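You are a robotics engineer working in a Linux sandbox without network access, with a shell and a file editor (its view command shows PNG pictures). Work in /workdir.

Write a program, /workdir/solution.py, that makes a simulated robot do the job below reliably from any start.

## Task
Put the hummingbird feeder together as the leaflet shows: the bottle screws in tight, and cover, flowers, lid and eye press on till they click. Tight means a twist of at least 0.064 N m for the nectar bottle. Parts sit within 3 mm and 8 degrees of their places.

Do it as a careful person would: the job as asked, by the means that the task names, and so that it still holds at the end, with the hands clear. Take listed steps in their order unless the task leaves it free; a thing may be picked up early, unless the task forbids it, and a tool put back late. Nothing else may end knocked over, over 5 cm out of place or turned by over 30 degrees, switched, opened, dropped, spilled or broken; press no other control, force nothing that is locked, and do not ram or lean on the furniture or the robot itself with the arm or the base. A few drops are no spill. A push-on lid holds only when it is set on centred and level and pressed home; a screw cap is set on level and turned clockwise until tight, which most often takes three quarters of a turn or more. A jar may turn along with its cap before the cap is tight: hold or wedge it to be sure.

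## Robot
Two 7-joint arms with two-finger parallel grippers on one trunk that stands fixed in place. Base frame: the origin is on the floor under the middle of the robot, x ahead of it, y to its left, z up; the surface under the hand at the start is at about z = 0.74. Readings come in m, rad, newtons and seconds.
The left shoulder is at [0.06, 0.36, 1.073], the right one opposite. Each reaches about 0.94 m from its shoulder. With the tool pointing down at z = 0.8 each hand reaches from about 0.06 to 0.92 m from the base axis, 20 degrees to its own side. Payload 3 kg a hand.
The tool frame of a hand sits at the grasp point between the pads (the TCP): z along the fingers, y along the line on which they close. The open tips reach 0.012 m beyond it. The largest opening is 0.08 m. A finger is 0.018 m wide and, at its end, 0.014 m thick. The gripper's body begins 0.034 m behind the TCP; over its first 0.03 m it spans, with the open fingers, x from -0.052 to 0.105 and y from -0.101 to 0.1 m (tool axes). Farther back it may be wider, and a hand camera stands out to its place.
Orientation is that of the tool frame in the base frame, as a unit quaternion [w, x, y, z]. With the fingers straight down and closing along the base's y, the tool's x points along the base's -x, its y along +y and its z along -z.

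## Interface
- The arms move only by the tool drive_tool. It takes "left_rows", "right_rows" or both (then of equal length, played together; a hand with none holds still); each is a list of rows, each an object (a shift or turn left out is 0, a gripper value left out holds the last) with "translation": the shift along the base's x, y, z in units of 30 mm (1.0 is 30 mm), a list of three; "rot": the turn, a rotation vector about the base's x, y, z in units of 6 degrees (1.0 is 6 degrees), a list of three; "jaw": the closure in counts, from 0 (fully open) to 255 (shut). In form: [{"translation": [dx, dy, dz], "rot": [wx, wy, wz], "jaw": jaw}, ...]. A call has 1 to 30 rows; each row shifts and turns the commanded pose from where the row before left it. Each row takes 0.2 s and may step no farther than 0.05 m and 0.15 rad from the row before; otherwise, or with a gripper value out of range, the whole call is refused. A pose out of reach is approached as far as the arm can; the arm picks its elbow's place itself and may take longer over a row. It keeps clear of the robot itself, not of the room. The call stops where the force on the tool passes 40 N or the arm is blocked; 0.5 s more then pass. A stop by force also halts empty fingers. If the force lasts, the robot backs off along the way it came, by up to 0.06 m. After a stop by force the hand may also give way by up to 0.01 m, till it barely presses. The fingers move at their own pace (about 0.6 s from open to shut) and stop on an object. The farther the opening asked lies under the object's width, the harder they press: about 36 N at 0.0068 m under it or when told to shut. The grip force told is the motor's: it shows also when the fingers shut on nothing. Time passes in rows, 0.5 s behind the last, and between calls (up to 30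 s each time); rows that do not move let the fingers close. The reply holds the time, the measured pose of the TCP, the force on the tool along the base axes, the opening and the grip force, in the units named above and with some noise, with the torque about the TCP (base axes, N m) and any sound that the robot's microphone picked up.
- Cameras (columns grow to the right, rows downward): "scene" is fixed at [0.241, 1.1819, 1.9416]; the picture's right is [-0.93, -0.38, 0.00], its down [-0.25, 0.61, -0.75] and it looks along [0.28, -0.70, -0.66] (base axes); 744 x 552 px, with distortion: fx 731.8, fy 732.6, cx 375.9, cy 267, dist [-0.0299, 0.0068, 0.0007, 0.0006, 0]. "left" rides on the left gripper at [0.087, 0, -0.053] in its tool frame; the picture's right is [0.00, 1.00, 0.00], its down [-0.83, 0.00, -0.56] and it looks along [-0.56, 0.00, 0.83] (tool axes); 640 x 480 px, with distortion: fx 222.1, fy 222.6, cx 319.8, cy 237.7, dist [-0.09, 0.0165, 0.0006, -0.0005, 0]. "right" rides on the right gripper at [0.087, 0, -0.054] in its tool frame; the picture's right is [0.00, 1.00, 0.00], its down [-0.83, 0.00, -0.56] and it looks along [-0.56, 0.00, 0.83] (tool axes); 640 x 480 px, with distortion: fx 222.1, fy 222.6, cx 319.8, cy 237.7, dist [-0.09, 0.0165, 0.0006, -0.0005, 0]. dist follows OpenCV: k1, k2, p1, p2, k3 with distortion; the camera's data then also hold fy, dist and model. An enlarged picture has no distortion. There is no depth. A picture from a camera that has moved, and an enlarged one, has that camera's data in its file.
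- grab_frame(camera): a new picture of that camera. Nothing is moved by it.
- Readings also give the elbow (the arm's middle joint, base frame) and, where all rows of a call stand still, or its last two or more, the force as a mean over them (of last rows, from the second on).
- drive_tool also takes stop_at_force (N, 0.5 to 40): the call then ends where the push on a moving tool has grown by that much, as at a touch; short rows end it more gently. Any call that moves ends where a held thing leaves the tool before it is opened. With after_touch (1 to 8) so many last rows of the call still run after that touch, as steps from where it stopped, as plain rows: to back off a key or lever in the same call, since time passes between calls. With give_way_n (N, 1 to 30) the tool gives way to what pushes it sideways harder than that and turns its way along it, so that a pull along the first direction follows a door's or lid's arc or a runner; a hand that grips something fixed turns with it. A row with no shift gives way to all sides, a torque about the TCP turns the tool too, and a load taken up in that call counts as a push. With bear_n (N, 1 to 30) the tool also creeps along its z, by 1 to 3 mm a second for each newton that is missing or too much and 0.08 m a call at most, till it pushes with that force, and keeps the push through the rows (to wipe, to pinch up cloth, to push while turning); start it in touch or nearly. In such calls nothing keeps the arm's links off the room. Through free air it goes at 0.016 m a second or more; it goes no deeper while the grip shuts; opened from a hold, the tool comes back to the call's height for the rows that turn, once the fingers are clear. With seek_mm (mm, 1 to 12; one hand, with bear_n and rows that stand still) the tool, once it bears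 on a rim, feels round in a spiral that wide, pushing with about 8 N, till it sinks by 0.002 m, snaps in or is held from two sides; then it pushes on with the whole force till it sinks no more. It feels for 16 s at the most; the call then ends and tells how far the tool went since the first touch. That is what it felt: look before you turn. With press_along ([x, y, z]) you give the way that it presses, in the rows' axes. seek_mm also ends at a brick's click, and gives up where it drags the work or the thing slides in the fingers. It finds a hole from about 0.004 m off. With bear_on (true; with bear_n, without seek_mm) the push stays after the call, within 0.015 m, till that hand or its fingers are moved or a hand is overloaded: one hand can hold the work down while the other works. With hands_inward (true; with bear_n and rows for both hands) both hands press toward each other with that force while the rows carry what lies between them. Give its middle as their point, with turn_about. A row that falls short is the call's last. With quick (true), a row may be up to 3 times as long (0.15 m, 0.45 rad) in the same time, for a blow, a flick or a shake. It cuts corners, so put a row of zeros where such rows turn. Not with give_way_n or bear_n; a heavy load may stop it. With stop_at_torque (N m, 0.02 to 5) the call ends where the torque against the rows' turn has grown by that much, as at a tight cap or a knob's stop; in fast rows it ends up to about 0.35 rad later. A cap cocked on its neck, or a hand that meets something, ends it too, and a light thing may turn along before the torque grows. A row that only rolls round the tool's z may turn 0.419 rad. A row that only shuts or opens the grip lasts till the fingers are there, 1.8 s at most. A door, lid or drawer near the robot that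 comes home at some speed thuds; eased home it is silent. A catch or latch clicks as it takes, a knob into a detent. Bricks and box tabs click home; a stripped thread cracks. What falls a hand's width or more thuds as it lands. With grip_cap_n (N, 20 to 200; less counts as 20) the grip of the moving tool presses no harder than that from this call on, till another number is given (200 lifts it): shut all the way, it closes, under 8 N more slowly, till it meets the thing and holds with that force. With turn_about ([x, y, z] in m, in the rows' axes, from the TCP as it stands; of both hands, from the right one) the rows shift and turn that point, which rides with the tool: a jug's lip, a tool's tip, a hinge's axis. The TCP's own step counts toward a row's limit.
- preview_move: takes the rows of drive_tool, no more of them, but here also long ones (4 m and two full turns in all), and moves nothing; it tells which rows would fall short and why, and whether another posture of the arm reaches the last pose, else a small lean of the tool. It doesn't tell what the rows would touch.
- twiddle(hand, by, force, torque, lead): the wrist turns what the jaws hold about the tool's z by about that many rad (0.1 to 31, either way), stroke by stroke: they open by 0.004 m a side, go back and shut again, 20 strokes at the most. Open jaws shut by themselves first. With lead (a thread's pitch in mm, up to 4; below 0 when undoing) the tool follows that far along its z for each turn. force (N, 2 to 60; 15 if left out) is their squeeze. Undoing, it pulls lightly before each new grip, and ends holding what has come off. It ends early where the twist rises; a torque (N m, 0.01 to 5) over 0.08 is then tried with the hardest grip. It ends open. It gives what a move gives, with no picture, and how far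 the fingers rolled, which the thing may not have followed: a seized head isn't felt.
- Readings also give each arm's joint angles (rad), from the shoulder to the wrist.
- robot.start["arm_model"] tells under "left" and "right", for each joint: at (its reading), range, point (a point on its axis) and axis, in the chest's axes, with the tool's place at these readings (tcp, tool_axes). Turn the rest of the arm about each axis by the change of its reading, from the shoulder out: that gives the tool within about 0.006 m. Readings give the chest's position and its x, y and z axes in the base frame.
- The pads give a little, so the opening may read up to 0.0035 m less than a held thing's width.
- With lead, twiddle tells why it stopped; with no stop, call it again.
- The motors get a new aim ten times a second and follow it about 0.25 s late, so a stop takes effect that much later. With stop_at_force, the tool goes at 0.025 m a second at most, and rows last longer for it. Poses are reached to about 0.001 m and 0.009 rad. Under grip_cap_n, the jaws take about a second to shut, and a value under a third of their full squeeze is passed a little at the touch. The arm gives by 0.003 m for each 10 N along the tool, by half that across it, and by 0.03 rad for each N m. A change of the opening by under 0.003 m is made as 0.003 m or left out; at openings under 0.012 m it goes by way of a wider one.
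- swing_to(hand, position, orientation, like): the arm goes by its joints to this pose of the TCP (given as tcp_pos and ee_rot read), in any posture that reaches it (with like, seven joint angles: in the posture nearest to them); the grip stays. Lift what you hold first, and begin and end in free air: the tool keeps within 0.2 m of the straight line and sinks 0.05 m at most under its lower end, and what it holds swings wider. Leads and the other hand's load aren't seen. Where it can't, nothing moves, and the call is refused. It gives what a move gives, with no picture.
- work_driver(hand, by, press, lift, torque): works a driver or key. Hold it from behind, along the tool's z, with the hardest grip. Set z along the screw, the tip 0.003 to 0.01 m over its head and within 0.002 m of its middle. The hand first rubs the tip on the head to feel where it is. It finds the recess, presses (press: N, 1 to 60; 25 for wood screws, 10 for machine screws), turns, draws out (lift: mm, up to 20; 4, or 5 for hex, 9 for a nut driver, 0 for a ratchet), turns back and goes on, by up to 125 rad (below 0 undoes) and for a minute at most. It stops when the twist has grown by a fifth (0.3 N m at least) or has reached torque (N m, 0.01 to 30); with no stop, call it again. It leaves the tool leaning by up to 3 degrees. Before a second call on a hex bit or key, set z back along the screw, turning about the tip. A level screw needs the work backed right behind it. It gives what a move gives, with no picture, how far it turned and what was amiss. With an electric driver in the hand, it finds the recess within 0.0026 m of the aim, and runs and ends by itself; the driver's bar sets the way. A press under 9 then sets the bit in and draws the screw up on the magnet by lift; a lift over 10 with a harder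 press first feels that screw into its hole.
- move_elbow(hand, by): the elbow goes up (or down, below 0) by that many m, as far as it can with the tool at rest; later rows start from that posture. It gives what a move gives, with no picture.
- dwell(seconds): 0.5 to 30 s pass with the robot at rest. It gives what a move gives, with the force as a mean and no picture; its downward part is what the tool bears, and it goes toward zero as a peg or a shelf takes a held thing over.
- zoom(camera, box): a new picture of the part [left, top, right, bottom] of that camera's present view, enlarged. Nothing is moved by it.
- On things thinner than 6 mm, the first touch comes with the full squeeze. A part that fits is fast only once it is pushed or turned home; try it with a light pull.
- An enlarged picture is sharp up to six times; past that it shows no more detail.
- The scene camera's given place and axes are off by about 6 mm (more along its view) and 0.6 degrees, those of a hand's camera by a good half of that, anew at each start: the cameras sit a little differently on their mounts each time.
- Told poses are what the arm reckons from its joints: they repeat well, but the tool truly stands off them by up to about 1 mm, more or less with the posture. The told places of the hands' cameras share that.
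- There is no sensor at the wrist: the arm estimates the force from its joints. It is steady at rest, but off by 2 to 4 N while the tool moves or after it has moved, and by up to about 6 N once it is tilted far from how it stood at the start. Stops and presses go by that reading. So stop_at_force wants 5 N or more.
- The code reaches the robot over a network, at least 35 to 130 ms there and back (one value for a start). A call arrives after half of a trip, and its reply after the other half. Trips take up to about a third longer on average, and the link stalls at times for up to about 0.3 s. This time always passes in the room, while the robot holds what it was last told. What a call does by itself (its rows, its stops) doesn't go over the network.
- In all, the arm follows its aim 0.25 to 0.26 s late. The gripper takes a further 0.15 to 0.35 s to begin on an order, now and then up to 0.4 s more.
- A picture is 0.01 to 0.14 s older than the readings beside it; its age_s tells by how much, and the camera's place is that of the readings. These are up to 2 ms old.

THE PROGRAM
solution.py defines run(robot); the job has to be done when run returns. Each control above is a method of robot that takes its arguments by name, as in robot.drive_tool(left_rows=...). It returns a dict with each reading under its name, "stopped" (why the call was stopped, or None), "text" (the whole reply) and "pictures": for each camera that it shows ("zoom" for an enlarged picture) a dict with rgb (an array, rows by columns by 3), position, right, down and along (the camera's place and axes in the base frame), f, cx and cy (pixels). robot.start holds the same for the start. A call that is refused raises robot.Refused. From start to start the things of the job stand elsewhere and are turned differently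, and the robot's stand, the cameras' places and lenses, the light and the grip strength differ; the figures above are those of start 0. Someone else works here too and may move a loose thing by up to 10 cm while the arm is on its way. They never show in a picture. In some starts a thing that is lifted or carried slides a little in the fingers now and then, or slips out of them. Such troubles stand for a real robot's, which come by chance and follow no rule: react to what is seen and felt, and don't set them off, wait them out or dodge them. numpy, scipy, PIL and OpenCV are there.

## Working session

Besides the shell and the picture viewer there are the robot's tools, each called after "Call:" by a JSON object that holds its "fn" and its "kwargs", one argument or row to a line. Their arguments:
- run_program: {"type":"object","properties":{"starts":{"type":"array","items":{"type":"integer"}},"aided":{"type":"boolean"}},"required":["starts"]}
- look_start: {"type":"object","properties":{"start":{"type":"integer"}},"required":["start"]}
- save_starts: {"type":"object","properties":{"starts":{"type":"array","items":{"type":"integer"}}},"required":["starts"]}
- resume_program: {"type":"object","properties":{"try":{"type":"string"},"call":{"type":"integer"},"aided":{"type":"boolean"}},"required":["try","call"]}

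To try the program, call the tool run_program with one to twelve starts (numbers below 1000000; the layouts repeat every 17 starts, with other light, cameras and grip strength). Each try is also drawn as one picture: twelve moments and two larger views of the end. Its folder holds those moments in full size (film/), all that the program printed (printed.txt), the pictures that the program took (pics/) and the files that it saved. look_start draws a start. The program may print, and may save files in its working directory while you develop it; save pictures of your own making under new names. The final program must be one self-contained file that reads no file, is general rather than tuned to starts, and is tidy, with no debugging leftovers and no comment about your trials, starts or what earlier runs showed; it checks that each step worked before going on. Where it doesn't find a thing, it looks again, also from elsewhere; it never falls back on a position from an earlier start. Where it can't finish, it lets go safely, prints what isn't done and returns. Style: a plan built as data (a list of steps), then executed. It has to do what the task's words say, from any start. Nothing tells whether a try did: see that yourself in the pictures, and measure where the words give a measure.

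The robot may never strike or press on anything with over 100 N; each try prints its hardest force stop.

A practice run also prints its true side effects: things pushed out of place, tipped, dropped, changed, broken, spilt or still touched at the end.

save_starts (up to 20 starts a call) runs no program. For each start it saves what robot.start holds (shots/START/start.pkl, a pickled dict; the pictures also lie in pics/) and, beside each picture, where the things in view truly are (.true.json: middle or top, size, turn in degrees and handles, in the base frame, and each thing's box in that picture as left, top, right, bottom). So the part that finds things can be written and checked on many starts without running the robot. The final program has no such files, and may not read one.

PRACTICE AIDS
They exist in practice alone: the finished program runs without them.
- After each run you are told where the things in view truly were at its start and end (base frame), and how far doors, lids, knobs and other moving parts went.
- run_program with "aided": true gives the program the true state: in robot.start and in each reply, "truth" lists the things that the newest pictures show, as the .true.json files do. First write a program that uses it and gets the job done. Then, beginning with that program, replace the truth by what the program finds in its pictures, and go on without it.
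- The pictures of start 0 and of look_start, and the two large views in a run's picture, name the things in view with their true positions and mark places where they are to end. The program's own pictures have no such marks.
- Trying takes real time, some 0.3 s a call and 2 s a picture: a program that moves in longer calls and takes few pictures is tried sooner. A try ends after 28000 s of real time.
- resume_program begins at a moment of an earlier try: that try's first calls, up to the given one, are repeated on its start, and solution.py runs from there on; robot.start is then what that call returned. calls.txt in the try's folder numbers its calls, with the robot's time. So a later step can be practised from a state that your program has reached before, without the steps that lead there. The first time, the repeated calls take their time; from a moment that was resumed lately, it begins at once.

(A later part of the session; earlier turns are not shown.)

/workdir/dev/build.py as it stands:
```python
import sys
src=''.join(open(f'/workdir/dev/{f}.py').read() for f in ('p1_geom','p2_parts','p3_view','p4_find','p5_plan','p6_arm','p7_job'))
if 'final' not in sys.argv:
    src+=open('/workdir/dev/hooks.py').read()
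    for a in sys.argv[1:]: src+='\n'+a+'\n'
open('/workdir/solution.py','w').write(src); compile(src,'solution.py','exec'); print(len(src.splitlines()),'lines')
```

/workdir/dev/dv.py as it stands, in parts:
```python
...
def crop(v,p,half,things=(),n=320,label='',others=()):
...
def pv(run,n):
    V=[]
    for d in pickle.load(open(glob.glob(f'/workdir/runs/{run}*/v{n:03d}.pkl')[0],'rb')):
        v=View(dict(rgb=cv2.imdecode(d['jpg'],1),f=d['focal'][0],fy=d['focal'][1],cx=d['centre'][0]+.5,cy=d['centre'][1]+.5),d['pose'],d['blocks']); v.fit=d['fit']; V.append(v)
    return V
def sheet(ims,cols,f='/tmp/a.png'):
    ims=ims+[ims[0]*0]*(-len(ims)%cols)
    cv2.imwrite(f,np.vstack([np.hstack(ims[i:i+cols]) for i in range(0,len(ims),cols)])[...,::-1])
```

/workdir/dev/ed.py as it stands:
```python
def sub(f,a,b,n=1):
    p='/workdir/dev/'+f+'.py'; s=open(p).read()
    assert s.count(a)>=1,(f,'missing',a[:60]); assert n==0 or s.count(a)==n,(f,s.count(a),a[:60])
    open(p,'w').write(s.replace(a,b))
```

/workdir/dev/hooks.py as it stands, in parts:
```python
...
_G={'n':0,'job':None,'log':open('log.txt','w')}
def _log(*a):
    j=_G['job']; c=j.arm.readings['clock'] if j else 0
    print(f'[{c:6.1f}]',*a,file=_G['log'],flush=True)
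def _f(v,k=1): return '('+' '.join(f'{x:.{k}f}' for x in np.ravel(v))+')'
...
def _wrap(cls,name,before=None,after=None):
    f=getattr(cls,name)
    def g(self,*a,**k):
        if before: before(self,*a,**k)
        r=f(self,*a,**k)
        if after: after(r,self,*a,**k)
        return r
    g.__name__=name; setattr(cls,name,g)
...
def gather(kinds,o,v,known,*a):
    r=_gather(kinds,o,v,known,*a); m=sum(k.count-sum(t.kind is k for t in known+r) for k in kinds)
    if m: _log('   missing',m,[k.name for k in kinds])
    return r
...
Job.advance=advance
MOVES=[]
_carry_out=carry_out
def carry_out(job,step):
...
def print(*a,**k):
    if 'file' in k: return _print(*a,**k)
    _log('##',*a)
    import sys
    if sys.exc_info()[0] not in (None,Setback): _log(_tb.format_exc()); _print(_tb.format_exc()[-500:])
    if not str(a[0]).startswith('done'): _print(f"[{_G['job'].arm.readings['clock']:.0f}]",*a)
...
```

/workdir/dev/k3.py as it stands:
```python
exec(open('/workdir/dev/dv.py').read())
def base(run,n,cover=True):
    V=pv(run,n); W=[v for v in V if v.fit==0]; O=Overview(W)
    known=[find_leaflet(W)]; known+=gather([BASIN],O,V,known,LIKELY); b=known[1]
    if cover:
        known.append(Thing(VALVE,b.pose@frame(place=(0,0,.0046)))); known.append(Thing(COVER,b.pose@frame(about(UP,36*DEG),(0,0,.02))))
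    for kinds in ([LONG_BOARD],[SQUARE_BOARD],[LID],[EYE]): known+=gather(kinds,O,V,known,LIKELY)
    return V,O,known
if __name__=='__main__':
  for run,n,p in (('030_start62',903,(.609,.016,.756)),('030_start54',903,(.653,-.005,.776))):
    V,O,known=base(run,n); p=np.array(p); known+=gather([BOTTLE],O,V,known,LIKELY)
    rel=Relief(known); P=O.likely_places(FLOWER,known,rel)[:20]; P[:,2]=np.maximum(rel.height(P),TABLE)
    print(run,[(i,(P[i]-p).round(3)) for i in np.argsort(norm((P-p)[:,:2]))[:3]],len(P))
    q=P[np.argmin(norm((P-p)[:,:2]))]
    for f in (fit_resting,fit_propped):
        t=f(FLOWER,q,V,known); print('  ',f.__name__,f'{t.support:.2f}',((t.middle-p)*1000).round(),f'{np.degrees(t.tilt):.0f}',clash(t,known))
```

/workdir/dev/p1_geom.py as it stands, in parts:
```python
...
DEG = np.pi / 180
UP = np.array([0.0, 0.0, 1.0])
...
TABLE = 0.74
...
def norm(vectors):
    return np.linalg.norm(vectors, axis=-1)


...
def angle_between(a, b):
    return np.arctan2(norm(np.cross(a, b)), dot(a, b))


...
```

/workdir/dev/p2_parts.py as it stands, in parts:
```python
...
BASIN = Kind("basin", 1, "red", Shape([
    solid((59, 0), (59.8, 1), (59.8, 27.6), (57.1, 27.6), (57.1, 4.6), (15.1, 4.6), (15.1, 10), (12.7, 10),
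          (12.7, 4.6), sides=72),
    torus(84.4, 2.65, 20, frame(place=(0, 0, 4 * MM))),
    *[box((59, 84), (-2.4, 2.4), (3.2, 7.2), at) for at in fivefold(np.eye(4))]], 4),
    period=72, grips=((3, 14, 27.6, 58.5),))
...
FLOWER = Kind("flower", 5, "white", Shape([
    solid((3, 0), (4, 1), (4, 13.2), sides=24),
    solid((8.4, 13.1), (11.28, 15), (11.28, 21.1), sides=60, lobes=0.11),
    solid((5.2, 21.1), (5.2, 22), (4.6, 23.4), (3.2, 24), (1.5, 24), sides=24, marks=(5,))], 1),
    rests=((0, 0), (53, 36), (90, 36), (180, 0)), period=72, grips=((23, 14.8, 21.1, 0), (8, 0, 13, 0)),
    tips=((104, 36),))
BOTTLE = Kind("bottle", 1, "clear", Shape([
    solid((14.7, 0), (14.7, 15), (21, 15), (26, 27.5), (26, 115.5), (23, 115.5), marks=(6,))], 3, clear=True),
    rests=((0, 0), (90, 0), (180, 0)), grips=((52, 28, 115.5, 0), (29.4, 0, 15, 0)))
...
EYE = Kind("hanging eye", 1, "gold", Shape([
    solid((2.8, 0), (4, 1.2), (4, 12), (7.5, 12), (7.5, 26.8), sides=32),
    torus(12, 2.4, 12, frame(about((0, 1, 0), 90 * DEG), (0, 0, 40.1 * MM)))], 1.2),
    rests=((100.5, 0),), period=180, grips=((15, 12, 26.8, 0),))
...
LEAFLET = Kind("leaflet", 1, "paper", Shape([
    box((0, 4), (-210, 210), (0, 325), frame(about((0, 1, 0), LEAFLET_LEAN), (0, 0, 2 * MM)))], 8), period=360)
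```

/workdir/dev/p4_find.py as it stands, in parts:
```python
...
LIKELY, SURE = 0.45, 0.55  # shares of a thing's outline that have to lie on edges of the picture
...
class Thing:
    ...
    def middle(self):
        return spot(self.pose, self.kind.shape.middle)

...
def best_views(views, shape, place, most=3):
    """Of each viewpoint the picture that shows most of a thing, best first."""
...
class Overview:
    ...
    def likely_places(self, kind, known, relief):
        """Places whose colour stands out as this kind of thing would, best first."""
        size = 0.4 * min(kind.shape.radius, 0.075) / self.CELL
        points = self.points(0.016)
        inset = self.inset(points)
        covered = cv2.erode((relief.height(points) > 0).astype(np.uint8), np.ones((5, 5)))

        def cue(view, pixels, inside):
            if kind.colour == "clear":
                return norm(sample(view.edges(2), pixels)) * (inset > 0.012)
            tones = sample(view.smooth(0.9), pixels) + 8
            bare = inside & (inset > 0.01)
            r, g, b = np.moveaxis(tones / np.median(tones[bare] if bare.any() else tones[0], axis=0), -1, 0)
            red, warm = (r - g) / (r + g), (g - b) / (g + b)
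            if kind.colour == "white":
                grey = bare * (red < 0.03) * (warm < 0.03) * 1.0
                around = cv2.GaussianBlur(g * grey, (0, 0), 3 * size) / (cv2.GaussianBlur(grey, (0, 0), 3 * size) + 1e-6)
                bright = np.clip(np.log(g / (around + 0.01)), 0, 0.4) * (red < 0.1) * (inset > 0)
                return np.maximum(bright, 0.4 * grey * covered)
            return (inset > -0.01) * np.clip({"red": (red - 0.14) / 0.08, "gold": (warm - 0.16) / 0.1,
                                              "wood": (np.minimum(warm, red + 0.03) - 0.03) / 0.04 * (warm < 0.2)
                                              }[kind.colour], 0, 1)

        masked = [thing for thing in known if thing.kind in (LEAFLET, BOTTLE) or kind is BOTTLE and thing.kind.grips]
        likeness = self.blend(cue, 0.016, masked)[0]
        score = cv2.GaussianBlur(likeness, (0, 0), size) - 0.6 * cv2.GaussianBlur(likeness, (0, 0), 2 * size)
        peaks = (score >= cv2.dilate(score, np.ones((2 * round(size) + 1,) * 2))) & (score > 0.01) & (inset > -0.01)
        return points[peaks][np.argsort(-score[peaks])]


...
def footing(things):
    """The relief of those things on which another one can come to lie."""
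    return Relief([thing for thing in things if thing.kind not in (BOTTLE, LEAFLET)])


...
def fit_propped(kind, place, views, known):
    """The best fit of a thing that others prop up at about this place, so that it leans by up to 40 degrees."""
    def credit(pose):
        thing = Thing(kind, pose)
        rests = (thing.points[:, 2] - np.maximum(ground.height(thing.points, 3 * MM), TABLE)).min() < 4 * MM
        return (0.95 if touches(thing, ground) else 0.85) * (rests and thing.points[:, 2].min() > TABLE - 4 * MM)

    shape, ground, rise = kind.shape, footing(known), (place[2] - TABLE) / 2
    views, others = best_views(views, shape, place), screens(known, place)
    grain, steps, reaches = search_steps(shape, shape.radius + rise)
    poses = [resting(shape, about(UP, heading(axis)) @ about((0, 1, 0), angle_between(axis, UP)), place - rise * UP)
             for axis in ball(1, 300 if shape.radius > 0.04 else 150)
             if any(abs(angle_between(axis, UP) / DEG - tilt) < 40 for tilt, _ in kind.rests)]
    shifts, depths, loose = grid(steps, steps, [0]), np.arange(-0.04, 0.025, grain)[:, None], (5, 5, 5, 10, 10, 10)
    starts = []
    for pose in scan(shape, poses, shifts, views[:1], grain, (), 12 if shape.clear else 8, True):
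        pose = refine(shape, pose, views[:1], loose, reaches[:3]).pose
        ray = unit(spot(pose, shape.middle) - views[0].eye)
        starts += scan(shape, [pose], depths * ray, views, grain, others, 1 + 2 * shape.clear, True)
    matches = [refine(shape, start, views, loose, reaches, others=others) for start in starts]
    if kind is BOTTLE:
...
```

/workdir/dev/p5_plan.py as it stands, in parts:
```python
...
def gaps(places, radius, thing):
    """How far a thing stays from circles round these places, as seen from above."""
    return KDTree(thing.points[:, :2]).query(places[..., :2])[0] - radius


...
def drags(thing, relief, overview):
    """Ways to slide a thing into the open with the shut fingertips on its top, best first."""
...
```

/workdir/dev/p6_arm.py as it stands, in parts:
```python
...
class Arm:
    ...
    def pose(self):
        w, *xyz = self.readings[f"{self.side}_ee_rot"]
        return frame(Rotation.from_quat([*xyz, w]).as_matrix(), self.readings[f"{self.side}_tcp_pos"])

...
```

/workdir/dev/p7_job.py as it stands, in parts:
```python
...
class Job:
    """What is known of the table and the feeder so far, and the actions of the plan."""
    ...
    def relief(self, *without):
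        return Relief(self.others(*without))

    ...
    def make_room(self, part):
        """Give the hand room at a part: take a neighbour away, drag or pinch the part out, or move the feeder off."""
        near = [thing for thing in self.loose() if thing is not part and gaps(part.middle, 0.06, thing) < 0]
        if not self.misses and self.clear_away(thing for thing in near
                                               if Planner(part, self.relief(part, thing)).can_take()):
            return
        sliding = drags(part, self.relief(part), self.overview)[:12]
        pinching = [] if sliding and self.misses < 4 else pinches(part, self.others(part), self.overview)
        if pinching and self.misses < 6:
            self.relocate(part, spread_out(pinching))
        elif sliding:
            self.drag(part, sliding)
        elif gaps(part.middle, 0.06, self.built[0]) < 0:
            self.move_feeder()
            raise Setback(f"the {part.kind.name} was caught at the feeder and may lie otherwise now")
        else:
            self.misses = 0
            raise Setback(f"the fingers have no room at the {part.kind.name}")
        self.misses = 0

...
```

```bash
cd /workdir; F='feel short\|settle\|truth\|locate\|joints'; ./lg 034_start82 1770 1815 190 | grep -v "$F"; echo; ./lg 034_start86 1060 1108 190 | grep -v "$F"; echo; grep -h -A4 "DEV PINCH" runs/034*/log.txt | grep -v "$F" | cut -c1-130; echo;  ./lg 034_start85 540 720 190 | grep -v "joints\|settle"
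```

```text
[1770.7]    DEV MOVED
[1770.7] take hanging eye at (0.771 -0.348 0.747) tilt 100 right score 5.6 tilts (37 -63) w=0.015 goal (0.586 0.005 0.905) 0
[1787.3]    hold (12.1 -0.0 18.1) gap 0.0134
[1796.8]    ! drive_tool right the force on the tool passed its limit at 69  heard None p (0.6539 -0.0501 0.8053) F (-1.5 0.2 -0.2) gap 0.0134
[1807.9]    ! drive_tool right the force on the tool changed by as much as w heard None p (0.7686 -0.3564 0.7600) F (2.3 -3.0 2.7) gap 0.0134
[1812.4] ## setback: the right arm was stopped on its way

[1067.2] take hanging eye at (0.571 0.164 0.746) tilt 101 left score 6.9 tilts (38 -63) w=0.015 goal (0.596 -0.025 0.905) 0
[1079.2]    hold (11.4 0.0 18.5) gap 0.0136
[1089.2]    ! drive_tool left the force on the tool passed its limit at 62  heard None p (0.6361 0.0518 0.8050) F (-0.2 -0.3 -2.2) gap 0.0136
[1105.2] ## setback: the left arm was stopped on its way
[1107.8] survey

[ 224.2]    DEV PINCH 20
[ 244.4] take flower at (0.723 -0.030 0.752) tilt 0 left score 9.2 tilts (-0 -0) w=0.024075713137669884 goal (0.715 0.125 0.740) 0
--
[ 421.7]    DEV PINCH 20
[ 437.7] take flower at (0.723 -0.029 0.752) tilt 0 left score 8.9 tilts (-0 -0) w=0.024173449889969154 goal (0.715 0.125 0.740) 0
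--
[ 649.7]    DEV PINCH 0
[ 649.7] take flower at (0.668 -0.387 0.751) tilt 180 right score 8.7 tilts (-27 49) w=0.008 goal (0.552 0.143 0.756) 104
--
[ 733.7]    DEV PINCH 0
[ 733.7] take flower at (0.669 -0.386 0.752) tilt 180 right score 8.7 tilts (-27 49) w=0.008 goal (0.552 0.143 0.756) 104
--
[ 274.1]    DEV PINCH 24
[ 274.1] take flower at (0.741 0.061 0.753) tilt 0 left score 9.3 tilts (-0 -0) w=0.024086269947496963 goal (0.740 0.215 0.740) 0
--
[ 494.9]    DEV PINCH 50
[ 529.0] take flower at (0.603 0.025 0.752) tilt 0 right score 8.9 tilts (-0 -0) w=0.02388576766245378 goal (0.560 0.190 0.740) 0
--
[ 759.9]    DEV PINCH 34
[ 793.9] take flower at (0.611 0.114 0.752) tilt 0 right score 9.1 tilts (-0 -0) w=0.02416964551526489 goal (0.560 0.190 0.740) 0
--
[1303.6]    DEV PINCH 3
[1328.3] take hanging eye at (0.626 0.099 0.765) tilt 114 right score 6.5 tilts (-20 -20) w=0.0657173559057737 goal (0.559 0.176 0
[1334.4] ## setback: the hanging eye is not where it was
--
[ 243.2]    DEV PINCH 20
[ 243.2] take flower at (0.661 0.144 0.752) tilt 0 left score 9.4 tilts (-0 -0) w=0.024179304069246253 goal (0.740 0.195 0.740) 0
--
[ 251.2]    DEV PINCH 20
[ 251.2] take flower at (0.744 0.138 0.752) tilt 0 left score 9.3 tilts (-0 -0) w=0.024176448463448835 goal (0.745 0.235 0.740) 0
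--
[ 427.8]    DEV PINCH 6
[ 427.8] take flower at (0.762 0.041 0.751) tilt 85 left score 6.6 tilts (-0 -0) w=0.024729622108309222 goal (0.706 -0.074 0.750) 
[ 461.1]    hold None gap 0.0795
[ 461.1]    DEV PINCH 8
[ 461.1] take flower at (0.762 0.040 0.751) tilt 85 left score 6.7 tilts (-0 -0) w=0.02468957785984692 goal (0.706 -0.075 0.751) 8
--
[ 663.0]    DEV PINCH 56
[ 684.8] take flower at (0.629 0.055 0.750) tilt 1 right score 8.4 tilts (-0 -0) w=0.02355678963597168 goal (0.560 0.005 0.740) 1

[ 544.6]    #53 locate flower n=1 sup=0.48 d=(0.0 -3.3 0.2) at=(0.6706 -0.0467 0.7522) tilt=0.4 yaw=-18
[ 544.6]    #54 locate flower n=58 sup=0.53 d=(10.6 -2.6 13.2) at=(0.6692 -0.0461 0.7520) tilt=179.7 yaw=-176
[ 544.6]    hold None gap 0.0799
[ 555.3] take flower at (0.669 -0.046 0.752) tilt 180 left score 7.3 tilts (54 -22) w=0.008 goal (0.568 -0.062 0.756) 104
[ 562.0]    #55 locate flower n=1 sup=0.43 d=(1.6 -1.0 0.0) at=(0.6708 -0.0470 0.7520) tilt=179.4 yaw=-37
[ 562.0]    #56 locate flower n=58 sup=0.46 d=(11.1 0.0 13.3) at=(0.6684 -0.0461 0.7522) tilt=179.8 yaw=-136
[ 562.0]    hold None gap 0.0799
[ 562.0] take flower at (0.668 -0.046 0.752) tilt 180 left score 7.2 tilts (54 -22) w=0.008 goal (0.568 -0.062 0.756) 104
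[ 569.4]    #57 locate flower n=1 sup=0.46 d=(-0.2 0.1 0.3) at=(0.6682 -0.0461 0.7523) tilt=179.7 yaw=-64
[ 569.4]    #58 locate flower n=58 sup=0.47 d=(11.8 0.9 13.0) at=(0.6682 -0.0452 0.7518) tilt=180.0 yaw=-166
[ 576.3]    feel short=1.4 (0.3 -1.1 -0.8) F (-1.3 1.1 -0.9)
[ 578.8] ## setback: the fingers did not get the flower
[ 582.2] survey
[ 623.5]    missing 1 ['flower', 'float valve']
[ 701.5]    missing 1 ['flower', 'float valve']
```

```bash
cd /workdir; ./lg 034_start85 461 545 170 | grep -v "joints\|settle"; ./lg 034_start84 1205 1560 200 | grep -v "joints\|settle\|feel"; cat > /tmp/b6.py <<'E'
__name__='x'
exec(open('/workdir/dev/k3.py').read())
ns=[int(f[-7:-4]) for f in sorted(glob.glob(f'/workdir/runs/034_start84/v9*.pkl'))]; print(ns)
ims=[]
for k in (ns[-10],ns[-1]):
    V=pv('034_start84',k); b=np.array((.609,.082,.768))
    ims+=[crop(v,b,.07,[],n=350) for v in best_views(V,EYE.shape,b)][:2]
sheet(ims,4)
E
python /tmp/b6.py
```

```text
[ 476.2] take flower at (0.802 -0.207 0.752) tilt 0 right score 8.9 tilts (-0 -0) w=0.023 goal (0.550 0.131 0.763) 0
[ 480.0]    #44 locate flower n=1 sup=0.83 d=(0.1 -0.4 0.2) at=(0.8018 -0.2072 0.7522) tilt=0.3 yaw=43
[ 480.0]    #45 locate flower n=58 sup=0.83 d=(12.1 -0.4 -10.7) at=(0.8018 -0.2072 0.7522) tilt=0.2 yaw=43
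[ 487.8]    feel short=1.3 (-0.8 -0.3 -0.9) F (-0.3 0.4 1.3)
[ 489.7]    hold (0.3 0.0 27.5) gap 0.0226
[ 495.9]    #46 held sup=0.80 d=(0.1 -0.1 -0.4) rot=(0.0 -0.4 -0.3)
[ 495.9]    #47 locate cover n=13 sup=0.81 d=(0.9 0.2 1.2) at=(0.5920 0.1193 0.7777) tilt=0.1 yaw=19
[ 498.9]    feel short=0.7 (0.3 -0.1 -0.6) F (0.1 -0.4 0.7)
[ 502.7]    ! drive_tool right the force on the tool changed by as much as w heard thud p (0.5501 0.1324 0.8003) F (-0.1 -0.2 0.4) gap 0.0226
[ 504.9]    ! drive_tool right  heard thud p (0.5517 0.1322 0.7919) F (0.6 0.5 2.7) gap 0.0226
[ 504.9]    feel short=1.3 (1.1 -0.1 0.6) F (0.6 0.5 2.7)
[ 512.2]    #48 locate cover n=13 sup=0.75 d=(0.8 -0.3 0.8) at=(0.5929 0.1190 0.7773) tilt=0.2 yaw=19
[ 518.9]    feel short=0.9 (-0.2 -0.4 0.8) F (0.8 -0.2 2.9)
[ 520.4]    ! drive_tool right  heard snap p (0.5521 0.1319 0.7996) F (0.4 -1.8 9.3) gap 0.0
[ 521.1]    push 6N/1@0.2 9N/2@99.6 1N/1@99.6 clicked True
[ 521.9]    #49 locate cover n=13 sup=0.73 d=(-0.2 -0.2 0.1) at=(0.5927 0.1188 0.7767) tilt=0.1 yaw=19
[ 521.9]    #50 locate flower n=9 sup=0.88 d=(0.1 -0.2 0.3) at=(0.5516 0.1312 0.7754) tilt=0.4 yaw=163
[ 521.9] ## done: press flower 3 into the cover
[ 521.9] take flower at (0.674 -0.051 0.764) tilt 54 right score 6.6 tilts (36 -18) w=0.023 goal (0.568 0.084 0.768) 0
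[ 533.4]    #51 locate flower n=1 sup=0.43 d=(0.5 3.7 -0.3) at=(0.6746 -0.0472 0.7635) tilt=54.4 yaw=-14
[ 533.4]    #52 locate flower n=58 sup=0.49 d=(8.2 7.5 -11.6) at=(0.6706 -0.0435 0.7513) tilt=0.1 yaw=63
[ 533.4]    hold None gap 0.0799
[ 533.4] take flower at (0.671 -0.044 0.751) tilt 0 right score 6.9 tilts (27 27) w=0.023 goal (0.568 0.084 0.768) 0
[ 544.6]    #53 locate flower n=1 sup=0.48 d=(0.0 -3.3 0.2) at=(0.6706 -0.0467 0.7522) tilt=0.4 yaw=-18
[ 544.6]    #54 locate flower n=58 sup=0.53 d=(10.6 -2.6 13.2) at=(0.6692 -0.0461 0.7520) tilt=179.7 yaw=-176
[ 544.6]    hold None gap 0.0799
[1210.6]    ! drive_tool right the force on the tool changed by as much as w heard None p (0.6037 0.0870 0.7840) F (1.9 -0.8 4.8) gap 0.0135
[1211.7]    ! drive_tool right the force on the tool changed by as much as w heard None p (0.6034 0.0878 0.7837) F (1.5 -1.0 4.8) gap 0.0135
[1211.7]    DEV WEDGE eye
[1212.8] ## setback: dev wedge
[1215.9] survey
[1259.6]    missing 1 ['hanging eye']
[1303.6]   found [('basin', '(0.675 0.051)', 0, 0.79), ('hangin', '(0.626 0.099)', 114, 0.43)]
[1303.6]   truth [('(0.609 0.082 0.768)', 0)]
[1303.6]    DEV PINCH 3
[1328.3] take hanging eye at (0.626 0.099 0.765) tilt 114 right score 6.5 tilts (-20 -20) w=0.0657173559057737 goal (0.559 0.176 0.764) 114
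[1334.4]    #121 locate hanging eye n=1 sup=0.27 d=(-5.5 -0.1 -0.1) at=(0.6206 0.0993 0.7643) tilt=114.3 yaw=-124
[1334.4]    #122 locate hanging eye n=29 sup=0.40 d=(-46.4 2.0 -0.8) at=(0.6304 0.1102 0.7465) tilt=100.3 yaw=-154
[1334.4] ## setback: the hanging eye is not where it was
[1338.1] survey
[1385.5]    missing 1 ['hanging eye']
[1442.3]   found [('basin', '(0.675 0.051)', 0, 0.79), ('hangin', '(0.621 0.095)', 101, 0.42)]
[1442.3]   truth [('(0.609 0.082 0.768)', 0)]
[1442.3] take feeder at (0.675 0.051 0.836) tilt 0 left score 10.0 tilts (9 9) w=0.052000000000000005 goal (0.590 0.255 0.779) 0
[1472.1]    #123 locate feeder n=1 sup=0.75 d=(-0.4 -0.3 1.0) at=(0.6746 0.0506 0.8369) tilt=0.0 yaw=83
[1472.1]    #124 locate feeder n=66 sup=0.76 d=(-0.3 -0.3 0.9) at=(0.6746 0.0506 0.8369) tilt=0.0 yaw=155
[1489.7]    hold (-14.6 -0.0 111.6) gap 0.0535
[1499.7]    #125 locate feeder n=1 sup=0.77 d=(-0.4 0.3 0.5) at=(0.5906 0.2557 0.8366) tilt=0.1 yaw=92
[1499.7]    #126 locate feeder n=66 sup=0.77 d=(-0.3 0.3 0.7) at=(0.5906 0.2557 0.8366) tilt=0.1 yaw=-124
[1499.7] ## setback: the hanging eye was caught at the feeder and may lie otherwise now
[1509.9] survey
[1544.4]    missing 1 ['hanging eye']
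[901, 902, 903, 904, 905, 906, 907, 908, 909, 910, 911, 912, 913, 914, 915, 916, 917, 918]
```

View /tmp/a.png

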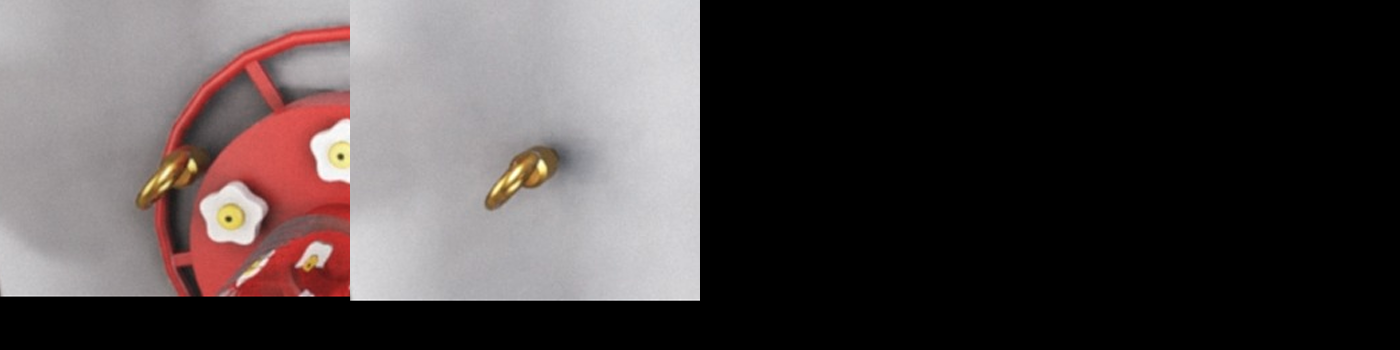

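```bash
cd /workdir; ./lg 034_start85 380 477 330 | grep -v "joints\|settle"; grep -h -A14 "DEV PINCH" runs/034_start8[26]/log.txt | grep "PINCH\|hold\|##\|sup=.*n=58\|n=58" | cut -c1-130 | head -40
```

```text
[ 380.1]    feel short=1.4 (-1.0 -0.9 0.1) F (-1.5 -1.5 1.6)
[ 382.9]    hold (-15.9 -0.0 23.9) gap 0.0226
[ 391.3]    ! drive_tool right the force on the tool changed by as much as w heard None p (0.5177 0.1414 0.7834) F (-1.8 -0.6 2.3) gap 0.0226
[ 391.3]    feel short=1.7 (-0.3 0.3 1.7) F (-1.8 -0.6 2.3)
[ 391.3]    DEV WEDGE flower
[ 392.2] ## setback: dev wedge
[ 395.4] survey
[ 442.5]   found [('basin', '(0.591 0.119)', 0, 0.81), ('flower', '(0.632 0.133)', 0, 0.85), ('flower', '(0.590 0.162)', 0, 0.84), ('flower', '(0.802 -0.207)', 0, 0.86), ('flower', '(0.769 -0.174)', 89, 0.73), ('flower', '(0.674 -0.051)', 54, 0.57)]
[ 442.5]   truth [('(0.591 0.162 0.775)', 0), ('(0.769 -0.175 0.752)', 90), ('(0.632 0.134 0.775)', 0), ('(0.515 0.136 0.752)', 26), ('(0.802 -0.207 0.752)', 0)]
[ 476.2] take flower at (0.802 -0.207 0.752) tilt 0 right score 8.9 tilts (-0 -0) w=0.023 goal (0.550 0.131 0.763) 0
[ 224.2]    DEV PINCH 20
[ 249.6]    #21 locate flower n=58 sup=0.83 d=(12.4 -0.5 -11.9) at=(0.7235 -0.0307 0.7510) tilt=0.1 yaw=69
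[ 258.8]    hold (2.4 -0.3 20.6) gap 0.023
[ 268.1]    #23 locate flower n=58 sup=0.86 d=(12.2 0.2 -11.2) at=(0.7154 0.1249 0.7517) tilt=0.1 yaw=69
[ 277.1]    #25 locate flower n=58 sup=0.86 d=(12.1 0.6 -11.1) at=(0.7155 0.1255 0.7518) tilt=0.2 yaw=-3
[ 284.8]    hold (-0.1 0.0 27.5) gap 0.0228
[ 421.7]    DEV PINCH 20
[ 442.9]    #41 locate flower n=58 sup=0.90 d=(11.9 -1.0 -11.6) at=(0.7229 -0.0296 0.7513) tilt=0.2 yaw=-2
[ 451.5]    hold (2.6 0.0 21.6) gap 0.023
[ 460.6]    #43 locate flower n=58 sup=0.86 d=(12.0 -0.1 -11.1) at=(0.7148 0.1254 0.7517) tilt=0.1 yaw=69
[ 468.0]    #45 locate flower n=58 sup=0.86 d=(12.1 0.2 -11.0) at=(0.7149 0.1256 0.7519) tilt=0.2 yaw=-2
[ 473.9]    hold (-0.1 0.0 27.3) gap 0.0228
[ 649.7]    DEV PINCH 0
[ 683.7]    #56 locate flower n=58 sup=0.84 d=(12.3 -1.1 12.7) at=(0.6684 -0.3881 0.7515) tilt=179.6 yaw=-167
[ 692.5]    hold (-0.6 0.0 4.7) gap 0.007
[ 693.7] ## setback: the flower slipped out of the fingers
[ 733.7]    DEV PINCH 0
[ 756.7]    #58 locate flower n=58 sup=0.84 d=(12.3 -0.2 12.8) at=(0.6698 -0.3865 0.7517) tilt=179.6 yaw=-96
[ 765.7]    hold (-1.2 0.0 4.5) gap 0.007
[ 781.0]    #60 locate flower n=58 sup=0.72 d=(1.0 9.7 1.4) at=(0.5576 0.1361 0.7522) tilt=90.4 yaw=46
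[ 787.2]    #62 locate flower n=58 sup=0.78 d=(3.4 8.6 0.7) at=(0.5575 0.1361 0.7516) tilt=89.8 yaw=44
[ 794.0]    hold (-20.3 -0.0 5.1) gap 0.0228
[ 251.2]    DEV PINCH 20
[ 268.2]    #25 locate flower n=58 sup=0.87 d=(11.8 -1.0 -11.2) at=(0.7440 0.1366 0.7517) tilt=0.1 yaw=53
[ 274.6]    hold (-2.7 -0.0 21.2) gap 0.0226
[ 283.1]    #27 locate flower n=58 sup=0.87 d=(12.0 -0.1 -11.2) at=(0.7454 0.2343 0.7517) tilt=0.1 yaw=53
[ 291.9]    #29 locate flower n=58 sup=0.85 d=(11.4 0.2 -11.2) at=(0.7448 0.2345 0.7517) tilt=0.1 yaw=53
[ 299.5]    hold (0.5 0.0 27.2) gap 0.0226
[ 427.8]    DEV PINCH 6
[ 461.1]    #45 locate flower n=58 sup=0.58 d=(10.1 -5.8 13.4) at=(0.7600 0.0348 0.7523) tilt=179.8 yaw=-168
[ 461.1]    hold None gap 0.0795
[ 461.1]    DEV PINCH 8
[ 464.5]    #47 locate flower n=58 sup=0.66 d=(1.4 -15.1 -8.6) at=(0.7513 0.0338 0.7497) tilt=51.6 yaw=142
[ 473.3]    hold (1.4 11.8 12.0) gap 0.0229
[ 482.0]    #49 locate flower n=58 sup=0.79 d=(10.6 24.3 -8.3) at=(0.6906 -0.0667 0.7498) tilt=53.2 yaw=-99
[ 489.5]    #51 locate flower n=58 sup=0.72 d=(19.3 7.7 -7.6) at=(0.6915 -0.0661 0.7505) tilt=52.8 yaw=-40
[ 663.0]    DEV PINCH 56
[ 690.5]    #67 locate flower n=58 sup=0.87 d=(12.0 -1.8 -11.3) at=(0.6295 0.0531 0.7516) tilt=0.2 yaw=53
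[ 700.1]    hold (0.3 -0.5 24.4) gap 0.0226
[ 708.8]    #69 locate flower n=58 sup=0.85 d=(11.9 -0.0 -11.1) at=(0.5601 0.0050 0.7518) tilt=0.2 yaw=53
```

```bash
cd /workdir; ./lg 034_start82 1195 1470 170 | grep -v "joints\|settle\|feel\|truth" | head -40;  ./lg 034_start82 1000 1030 170 | grep -v "joints\|truth" | head
```

```text
[1199.3]    #92 locate flower n=1 sup=0.87 d=(1.3 -0.1 -0.2) at=(0.7300 0.0710 0.7496) tilt=51.8 yaw=142
[1199.3]    #93 locate flower n=58 sup=0.76 d=(13.8 -8.8 -9.0) at=(0.7291 0.0710 0.7497) tilt=49.0 yaw=-162
[1211.7]    #94 locate flower n=1 sup=0.87 d=(1.7 1.5 -0.2) at=(0.7100 0.1362 0.7497) tilt=52.0 yaw=157
[1211.7]    #95 locate flower n=58 sup=0.84 d=(17.2 -7.9 -8.3) at=(0.7098 0.1358 0.7497) tilt=53.2 yaw=159
[1211.7] take flower at (0.710 0.136 0.750) tilt 52 left score 7.9 tilts (-7 45) w=0.023 goal (0.731 0.044 0.764) 0
[1216.5]    #96 locate flower n=1 sup=0.92 d=(-0.3 -0.6 -0.6) at=(0.7098 0.1356 0.7493) tilt=52.0 yaw=157
[1216.5]    #97 locate flower n=58 sup=0.73 d=(14.3 -10.6 -10.8) at=(0.7090 0.1342 0.7479) tilt=49.8 yaw=153
[1220.7]    ! drive_tool left the force on the tool changed by as much as w heard None p (0.7005 0.1463 0.7855) F (0.0 1.7 -0.7) gap 0.0386
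[1225.1]    hold (-17.7 0.0 21.4) gap 0.0226
[1234.8]    #98 held sup=0.84 d=(-4.3 0.1 -0.1) rot=(-1.9 -1.6 0.7)
[1234.8]    #99 locate cover n=13 sup=0.26 d=(8.5 9.4 -0.3) at=(0.7219 0.0138 0.7762) tilt=0.1 yaw=154
[1251.2] ## setback: the feeder is not where it was
[1253.8] survey
[1298.7]   found [('basin', '(0.714 0.063)', 0, 0.76), ('flower', '(0.676 0.084)', 0, 0.86), ('flower', '(0.683 0.034)', 0, 0.92), ('flower', '(0.732 0.025)', 0, 0.9), ('
[1312.1]    #100 locate flower n=1 sup=0.87 d=(0.5 -0.2 0.0) at=(0.7128 0.1319 0.7498) tilt=52.7 yaw=156
[1312.1]    #101 locate flower n=58 sup=0.80 d=(17.6 -8.5 -7.7) at=(0.7125 0.1316 0.7501) tilt=54.6 yaw=-144
[1320.5]    ! drive_tool left the force on the tool changed by as much as w heard None p (0.7142 0.1378 0.7774) F (-0.6 0.9 0.1) gap 0.0
[1322.0]    ! drive_tool left the force on the tool changed by as much as w heard None p (0.7126 0.1376 0.7772) F (-1.2 -0.1 -0.5) gap 0.0
[1329.3]    #102 locate flower n=1 sup=0.88 d=(-0.1 0.9 -0.0) at=(0.6918 0.1976 0.7500) tilt=51.4 yaw=164
[1329.3]    #103 locate flower n=58 sup=0.84 d=(17.6 -7.4 -8.5) at=(0.6916 0.1970 0.7498) tilt=51.9 yaw=165
[1329.3] take flower at (0.692 0.198 0.750) tilt 51 left score 7.5 tilts (-15 36) w=0.023 goal (0.721 0.106 0.763) 0
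[1334.9]    #104 locate flower n=1 sup=0.88 d=(-0.2 -0.9 -0.8) at=(0.6917 0.1967 0.7492) tilt=51.2 yaw=164
[1334.9]    #105 locate flower n=58 sup=0.74 d=(16.4 -11.6 -9.3) at=(0.6917 0.1945 0.7486) tilt=54.1 yaw=-146
[1342.0]    hold (-15.4 -0.0 23.1) gap 0.023
[1351.5]    #106 held sup=0.81 d=(-2.9 -0.4 0.3) rot=(-5.4 3.7 12.3)
[1351.5]    #107 locate cover n=13 sup=0.25 d=(4.1 11.3 -0.2) at=(0.7178 0.0747 0.7763) tilt=0.0 yaw=156
[1368.5] ## setback: the feeder is not where it was
[1371.2] survey
[1415.4]   found [('basin', '(0.703 0.124)', 0, 0.76), ('flower', '(0.662 0.138)', 0, 0.86), ('flower', '(0.677 0.089)', 0, 0.92), ('flower', '(0.728 0.089)', 0, 0.9), ('
[1415.4] take flower at (0.688 0.191 0.751) tilt 49 left score 7.8 tilts (-0 -0) w=0.024463318482693275 goal (0.762 0.274 0.742) 49
[1430.0]    #108 locate flower n=1 sup=0.88 d=(0.8 0.0 -0.3) at=(0.6886 0.1909 0.7497) tilt=51.1 yaw=-139
[1430.0]    #109 locate flower n=58 sup=0.72 d=(13.1 -7.9 -8.4) at=(0.6860 0.1911 0.7508) tilt=46.0 yaw=-155
[1436.8]    hold (-18.3 5.3 21.1) gap 0.0236
[1441.9]    ! drive_tool left the force on the tool changed by as much as w heard None p (0.7492 0.2879 0.7652) F (0.2 0.7 1.0) gap 0.0226
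[1446.1]    #110 locate flower n=1 sup=0.81 d=(-4.2 -0.4 -1.3) at=(0.7522 0.2809 0.7491) tilt=47.9 yaw=-147
[1446.1]    #111 locate flower n=58 sup=0.79 d=(12.8 -8.1 -9.7) at=(0.7517 0.2803 0.7490) tilt=49.6 yaw=151
[1446.1] take flower at (0.752 0.281 0.749) tilt 48 left score 8.0 tilts (-12 36) w=0.023 goal (0.704 0.167 0.764) 0
[1449.8]    #112 locate flower n=1 sup=0.88 d=(0.2 -1.5 -1.2) at=(0.7524 0.2800 0.7485) tilt=51.7 yaw=-148
[1449.8]    #113 locate flower n=58 sup=0.87 d=(15.5 -10.1 -10.2) at=(0.7521 0.2795 0.7482) tilt=51.4 yaw=151
[1457.8]    hold (-17.6 0.0 22.9) gap 0.0226
[1000.5]    #82 locate flower n=1 sup=0.81 d=(0.3 1.2 0.3) at=(0.7203 -0.0184 0.7507) tilt=47.5 yaw=146
[1000.5]    #83 locate flower n=58 sup=0.68 d=(-1.6 -10.2 -8.0) at=(0.7160 -0.0298 0.7502) tilt=52.2 yaw=69
[1006.2]    feel short=1.8 (0.0 -0.4 1.8) F (1.9 1.5 2.2)
[1013.1]    #84 locate flower n=1 sup=0.64 d=(-8.5 -4.7 0.4) at=(0.7325 0.0442 0.7502) tilt=51.3 yaw=-174
[1013.1]    #85 locate flower n=58 sup=0.41 d=(14.1 -7.5 -9.6) at=(0.7366 0.0465 0.7492) tilt=48.9 yaw=-166
[1013.1] take flower at (0.732 0.044 0.750) tilt 51 left score 7.2 tilts (42 -9) w=0.023 goal (0.693 -0.027 0.763) 0
[1020.8]    #86 locate flower n=1 sup=0.82 d=(1.0 -0.1 0.4) at=(0.7334 0.0440 0.7504) tilt=51.2 yaw=116
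[1020.8]    #87 locate flower n=58 sup=0.52 d=(12.4 6.1 -11.3) at=(0.7328 0.0502 0.7516) tilt=0.1 yaw=32
[1025.3]    ! drive_tool left the force on the tool changed by as much as w heard None p (0.7300 0.0649 0.7797) F (0.2 1.5 -1.2) gap 0.0388
[1026.4]    ! drive_tool left the force on the tool changed by as much as w heard None p (0.7305 0.0642 0.7786) F (-0.9 0.3 0.9) gap 0.0388
```

```bash
cd /workdir/dev; cat > /tmp/e.py <<'E'
from ed import sub
sub('p7_job','''        sliding = drags(part, self.relief(part), self.overview)[:12]
''','''        from_perch = norm((part.middle - self.built[0].middle)[:2]) - BASIN.shape.radius
        sliding = drags(part, self.relief(part), self.overview)[:12] if from_perch > 0 else []
''')
sub('p7_job','elif gaps(part.middle, 0.06, self.built[0]) < 0:','elif from_perch < 0.06:')
sub('p4_find','if thing.kind not in (BOTTLE, LEAFLET)])','if thing.kind not in (BOTTLE, EYE, LEAFLET)])')
sub('p4_find','''        masked = [thing for thing in known if thing.kind in (LEAFLET, BOTTLE) or kind is BOTTLE and thing.kind.grips]
''','''        masked = [thing for thing in known
                  if thing.kind in (LEAFLET, BOTTLE, EYE) or kind is BOTTLE and thing.kind.grips]
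''')
sub('p4_find','''             if any(abs(angle_between(axis, UP) / DEG - tilt) < 40 for tilt, _ in kind.rests)]''','''             if kind is EYE or any(abs(angle_between(axis, UP) / DEG - tilt) < 40 for tilt, _ in kind.rests)]''')
sub('p4_find','''"""The best fit of a thing that others prop up at about this place, so that it leans by up to 40 degrees."""''','''"""The best fit of a thing that others prop up at about this place, so that it lies otherwise than by itself."""''')
E
PYTHONPATH=. python /tmp/e.py; ls ../runs/034_start85/v9*|wc -l; cat > /tmp/b7.py <<'E'
__name__='x'
exec(open('/workdir/dev/k3.py').read())
print(BASIN.shape.radius)
V,O,known=base('034_start85',903); known+=gather([BOTTLE],O,V,known,LIKELY); print(O.low)
print([(t.middle.round(3).tolist(),round(np.degrees(t.tilt)),round(t.support,2)) for t in gather([FLOWER],O,V,known,LIKELY)])
V,O,known=base('034_start84',918)
print([(t.middle.round(3).tolist(),round(np.degrees(t.tilt)),round(t.support,2)) for t in known if t.kind is EYE])
E
python /tmp/b7.py; cat f7.py | head -30
```

```text
21
0.08750024184829132
[ 0.5125 -0.5375]
[([0.802, -0.207, 0.752], 0, np.float64(0.84)), ([0.636, 0.135, 0.786], 0, np.float64(0.84)), ([0.596, 0.163, 0.786], 0, np.float64(0.84)), ([0.769, -0.175, 0.751], 90, np.float64(0.74)), ([0.848, -0.162, 0.773], 96, np.float64(0.49))]
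[([0.537, 0.209, 0.764], 38, np.float64(0.51))]
exec(open('/workdir/dev/dv.py').read())
for s in [int(a) for a in sys.argv[1:]] or sorted(SRUNS):
    V=sviews(s); T=alltruth(s); t0=time.time()
    W=[v for v in V if v.tag=='wide']; O=Overview(W)
    known=[find_leaflet(W)]
    for kinds in ([BASIN],[COVER],[LONG_BOARD],[SQUARE_BOARD],[LID],[EYE],[BOTTLE],[FLOWER,VALVE]):
        known+=gather(kinds,O,V,known,LIKELY)
    out=[]
    for th in known[1:]:
        if any(tk(t) is th.kind for t in T):
            d,t=nearest(T,th)
            if d>0.003 or abs(np.degrees(th.tilt)-t['tilt'])>4 or th.support<0.58: out.append(f"{th.kind.name} {d*1000:.0f} {np.degrees(th.tilt):.0f}/{t['tilt']} {th.support:.2f}")
    print(s,len(known),f'{time.time()-t0:.0f}s',out,flush=True)
    pickle.dump(([(k.kind.name,k.pose,k.support) for k in known],O.low,O.high),open(f'/workdir/dev/known{s%17}.pkl','wb'))
```

```bash
cd /workdir/dev; cat > /tmp/b7.py <<'E'
__name__='x'
exec(open('/workdir/dev/k3.py').read())
for n in (916,917,918):
    V,O,known=base('034_start84',n); known=[t for t in known if t.kind is not EYE]; p=np.array((.609,.082,.768))
    P=O.likely_places(EYE,known,footing(known)); i=np.argmin(norm((P-p)[:,:2])); q=np.array([*P[i][:2],TABLE])
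    t=fit_propped(EYE,q,V,known); print(n,i,((q-p)*1000).round(),((t.middle-p)*1000).round(),round(np.degrees(t.tilt)),round(t.support,2))
E
python /tmp/b7.py; (timeout 540 python f7.py 0 1 19 20 21 22 23 24 25 > /tmp/o1 2>&1 & timeout 540 python f7.py 26 27 28 29 30 31 32 33 > /tmp/o2 2>&1; wait); cat /tmp/o1 /tmp/o2
```

```text
916 0 [ -1.   0. -28.] [-1.  5.  3.] 22 0.0
917 0 [  1.   3. -28.] [ 1.  1. -1.] 1 0.62
918 0 [ -4.  -2. -28.] [  3.   3. -11.] 178 0.0
Still running in the background as job /tmp/bash_jobs.1000/685f35f4226d (pid 18330).
```

```bash
sleep 20; cat /tmp/o1 /tmp/o2
```

```text
0 14 137s ['flower 0 85/90 0.71']
1 14 45s []
19 14 19s []
20 14 76s []
21 14 22s []
22 14 20s []
23 14 22s []
24 14 46s ['square board 1 1/0 0.56']
25 14 50s []
26 14 65s []
27 14 68s []
28 14 72s []
29 14 23s []
30 14 20s []
31 14 45s []
32 14 19s []
33 14 72s []
```

```bash
cd /workdir/dev; grep -il "crack" ../runs/*/log.txt | head -3; python - <<'E'
s=open('hooks.py').read()
s=s.replace("MOVES=[]\n",'''def _tw0(s): _G['tq']=s.arm.readings[f'{s.arm.side}_ft_torque'][2]
_sf=Job.sight_feeder
def sight_feeder(self,kind,*a):
    if 'tq' in _G:
        _G.pop('tq'); _log('   twist',round(self.arm.readings[f'{self.arm.side}_ft_torque'][2],3),'F',_f(self.arm.force),'z',round(self.arm.pose[2,3],4))
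    return _sf(self,kind,*a)
Job.sight_feeder=sight_feeder
_wrap(Job,'turns_feeder_along',_tw0,lambda r,s:r and _log('   TIGHT'))
MOVES=[]
''')
open('hooks.py','w').write(s)
E
python build.py 'ATTEMPTS=3' 'DROPS.update(bottle=1)'
```

```text
2244 lines
```

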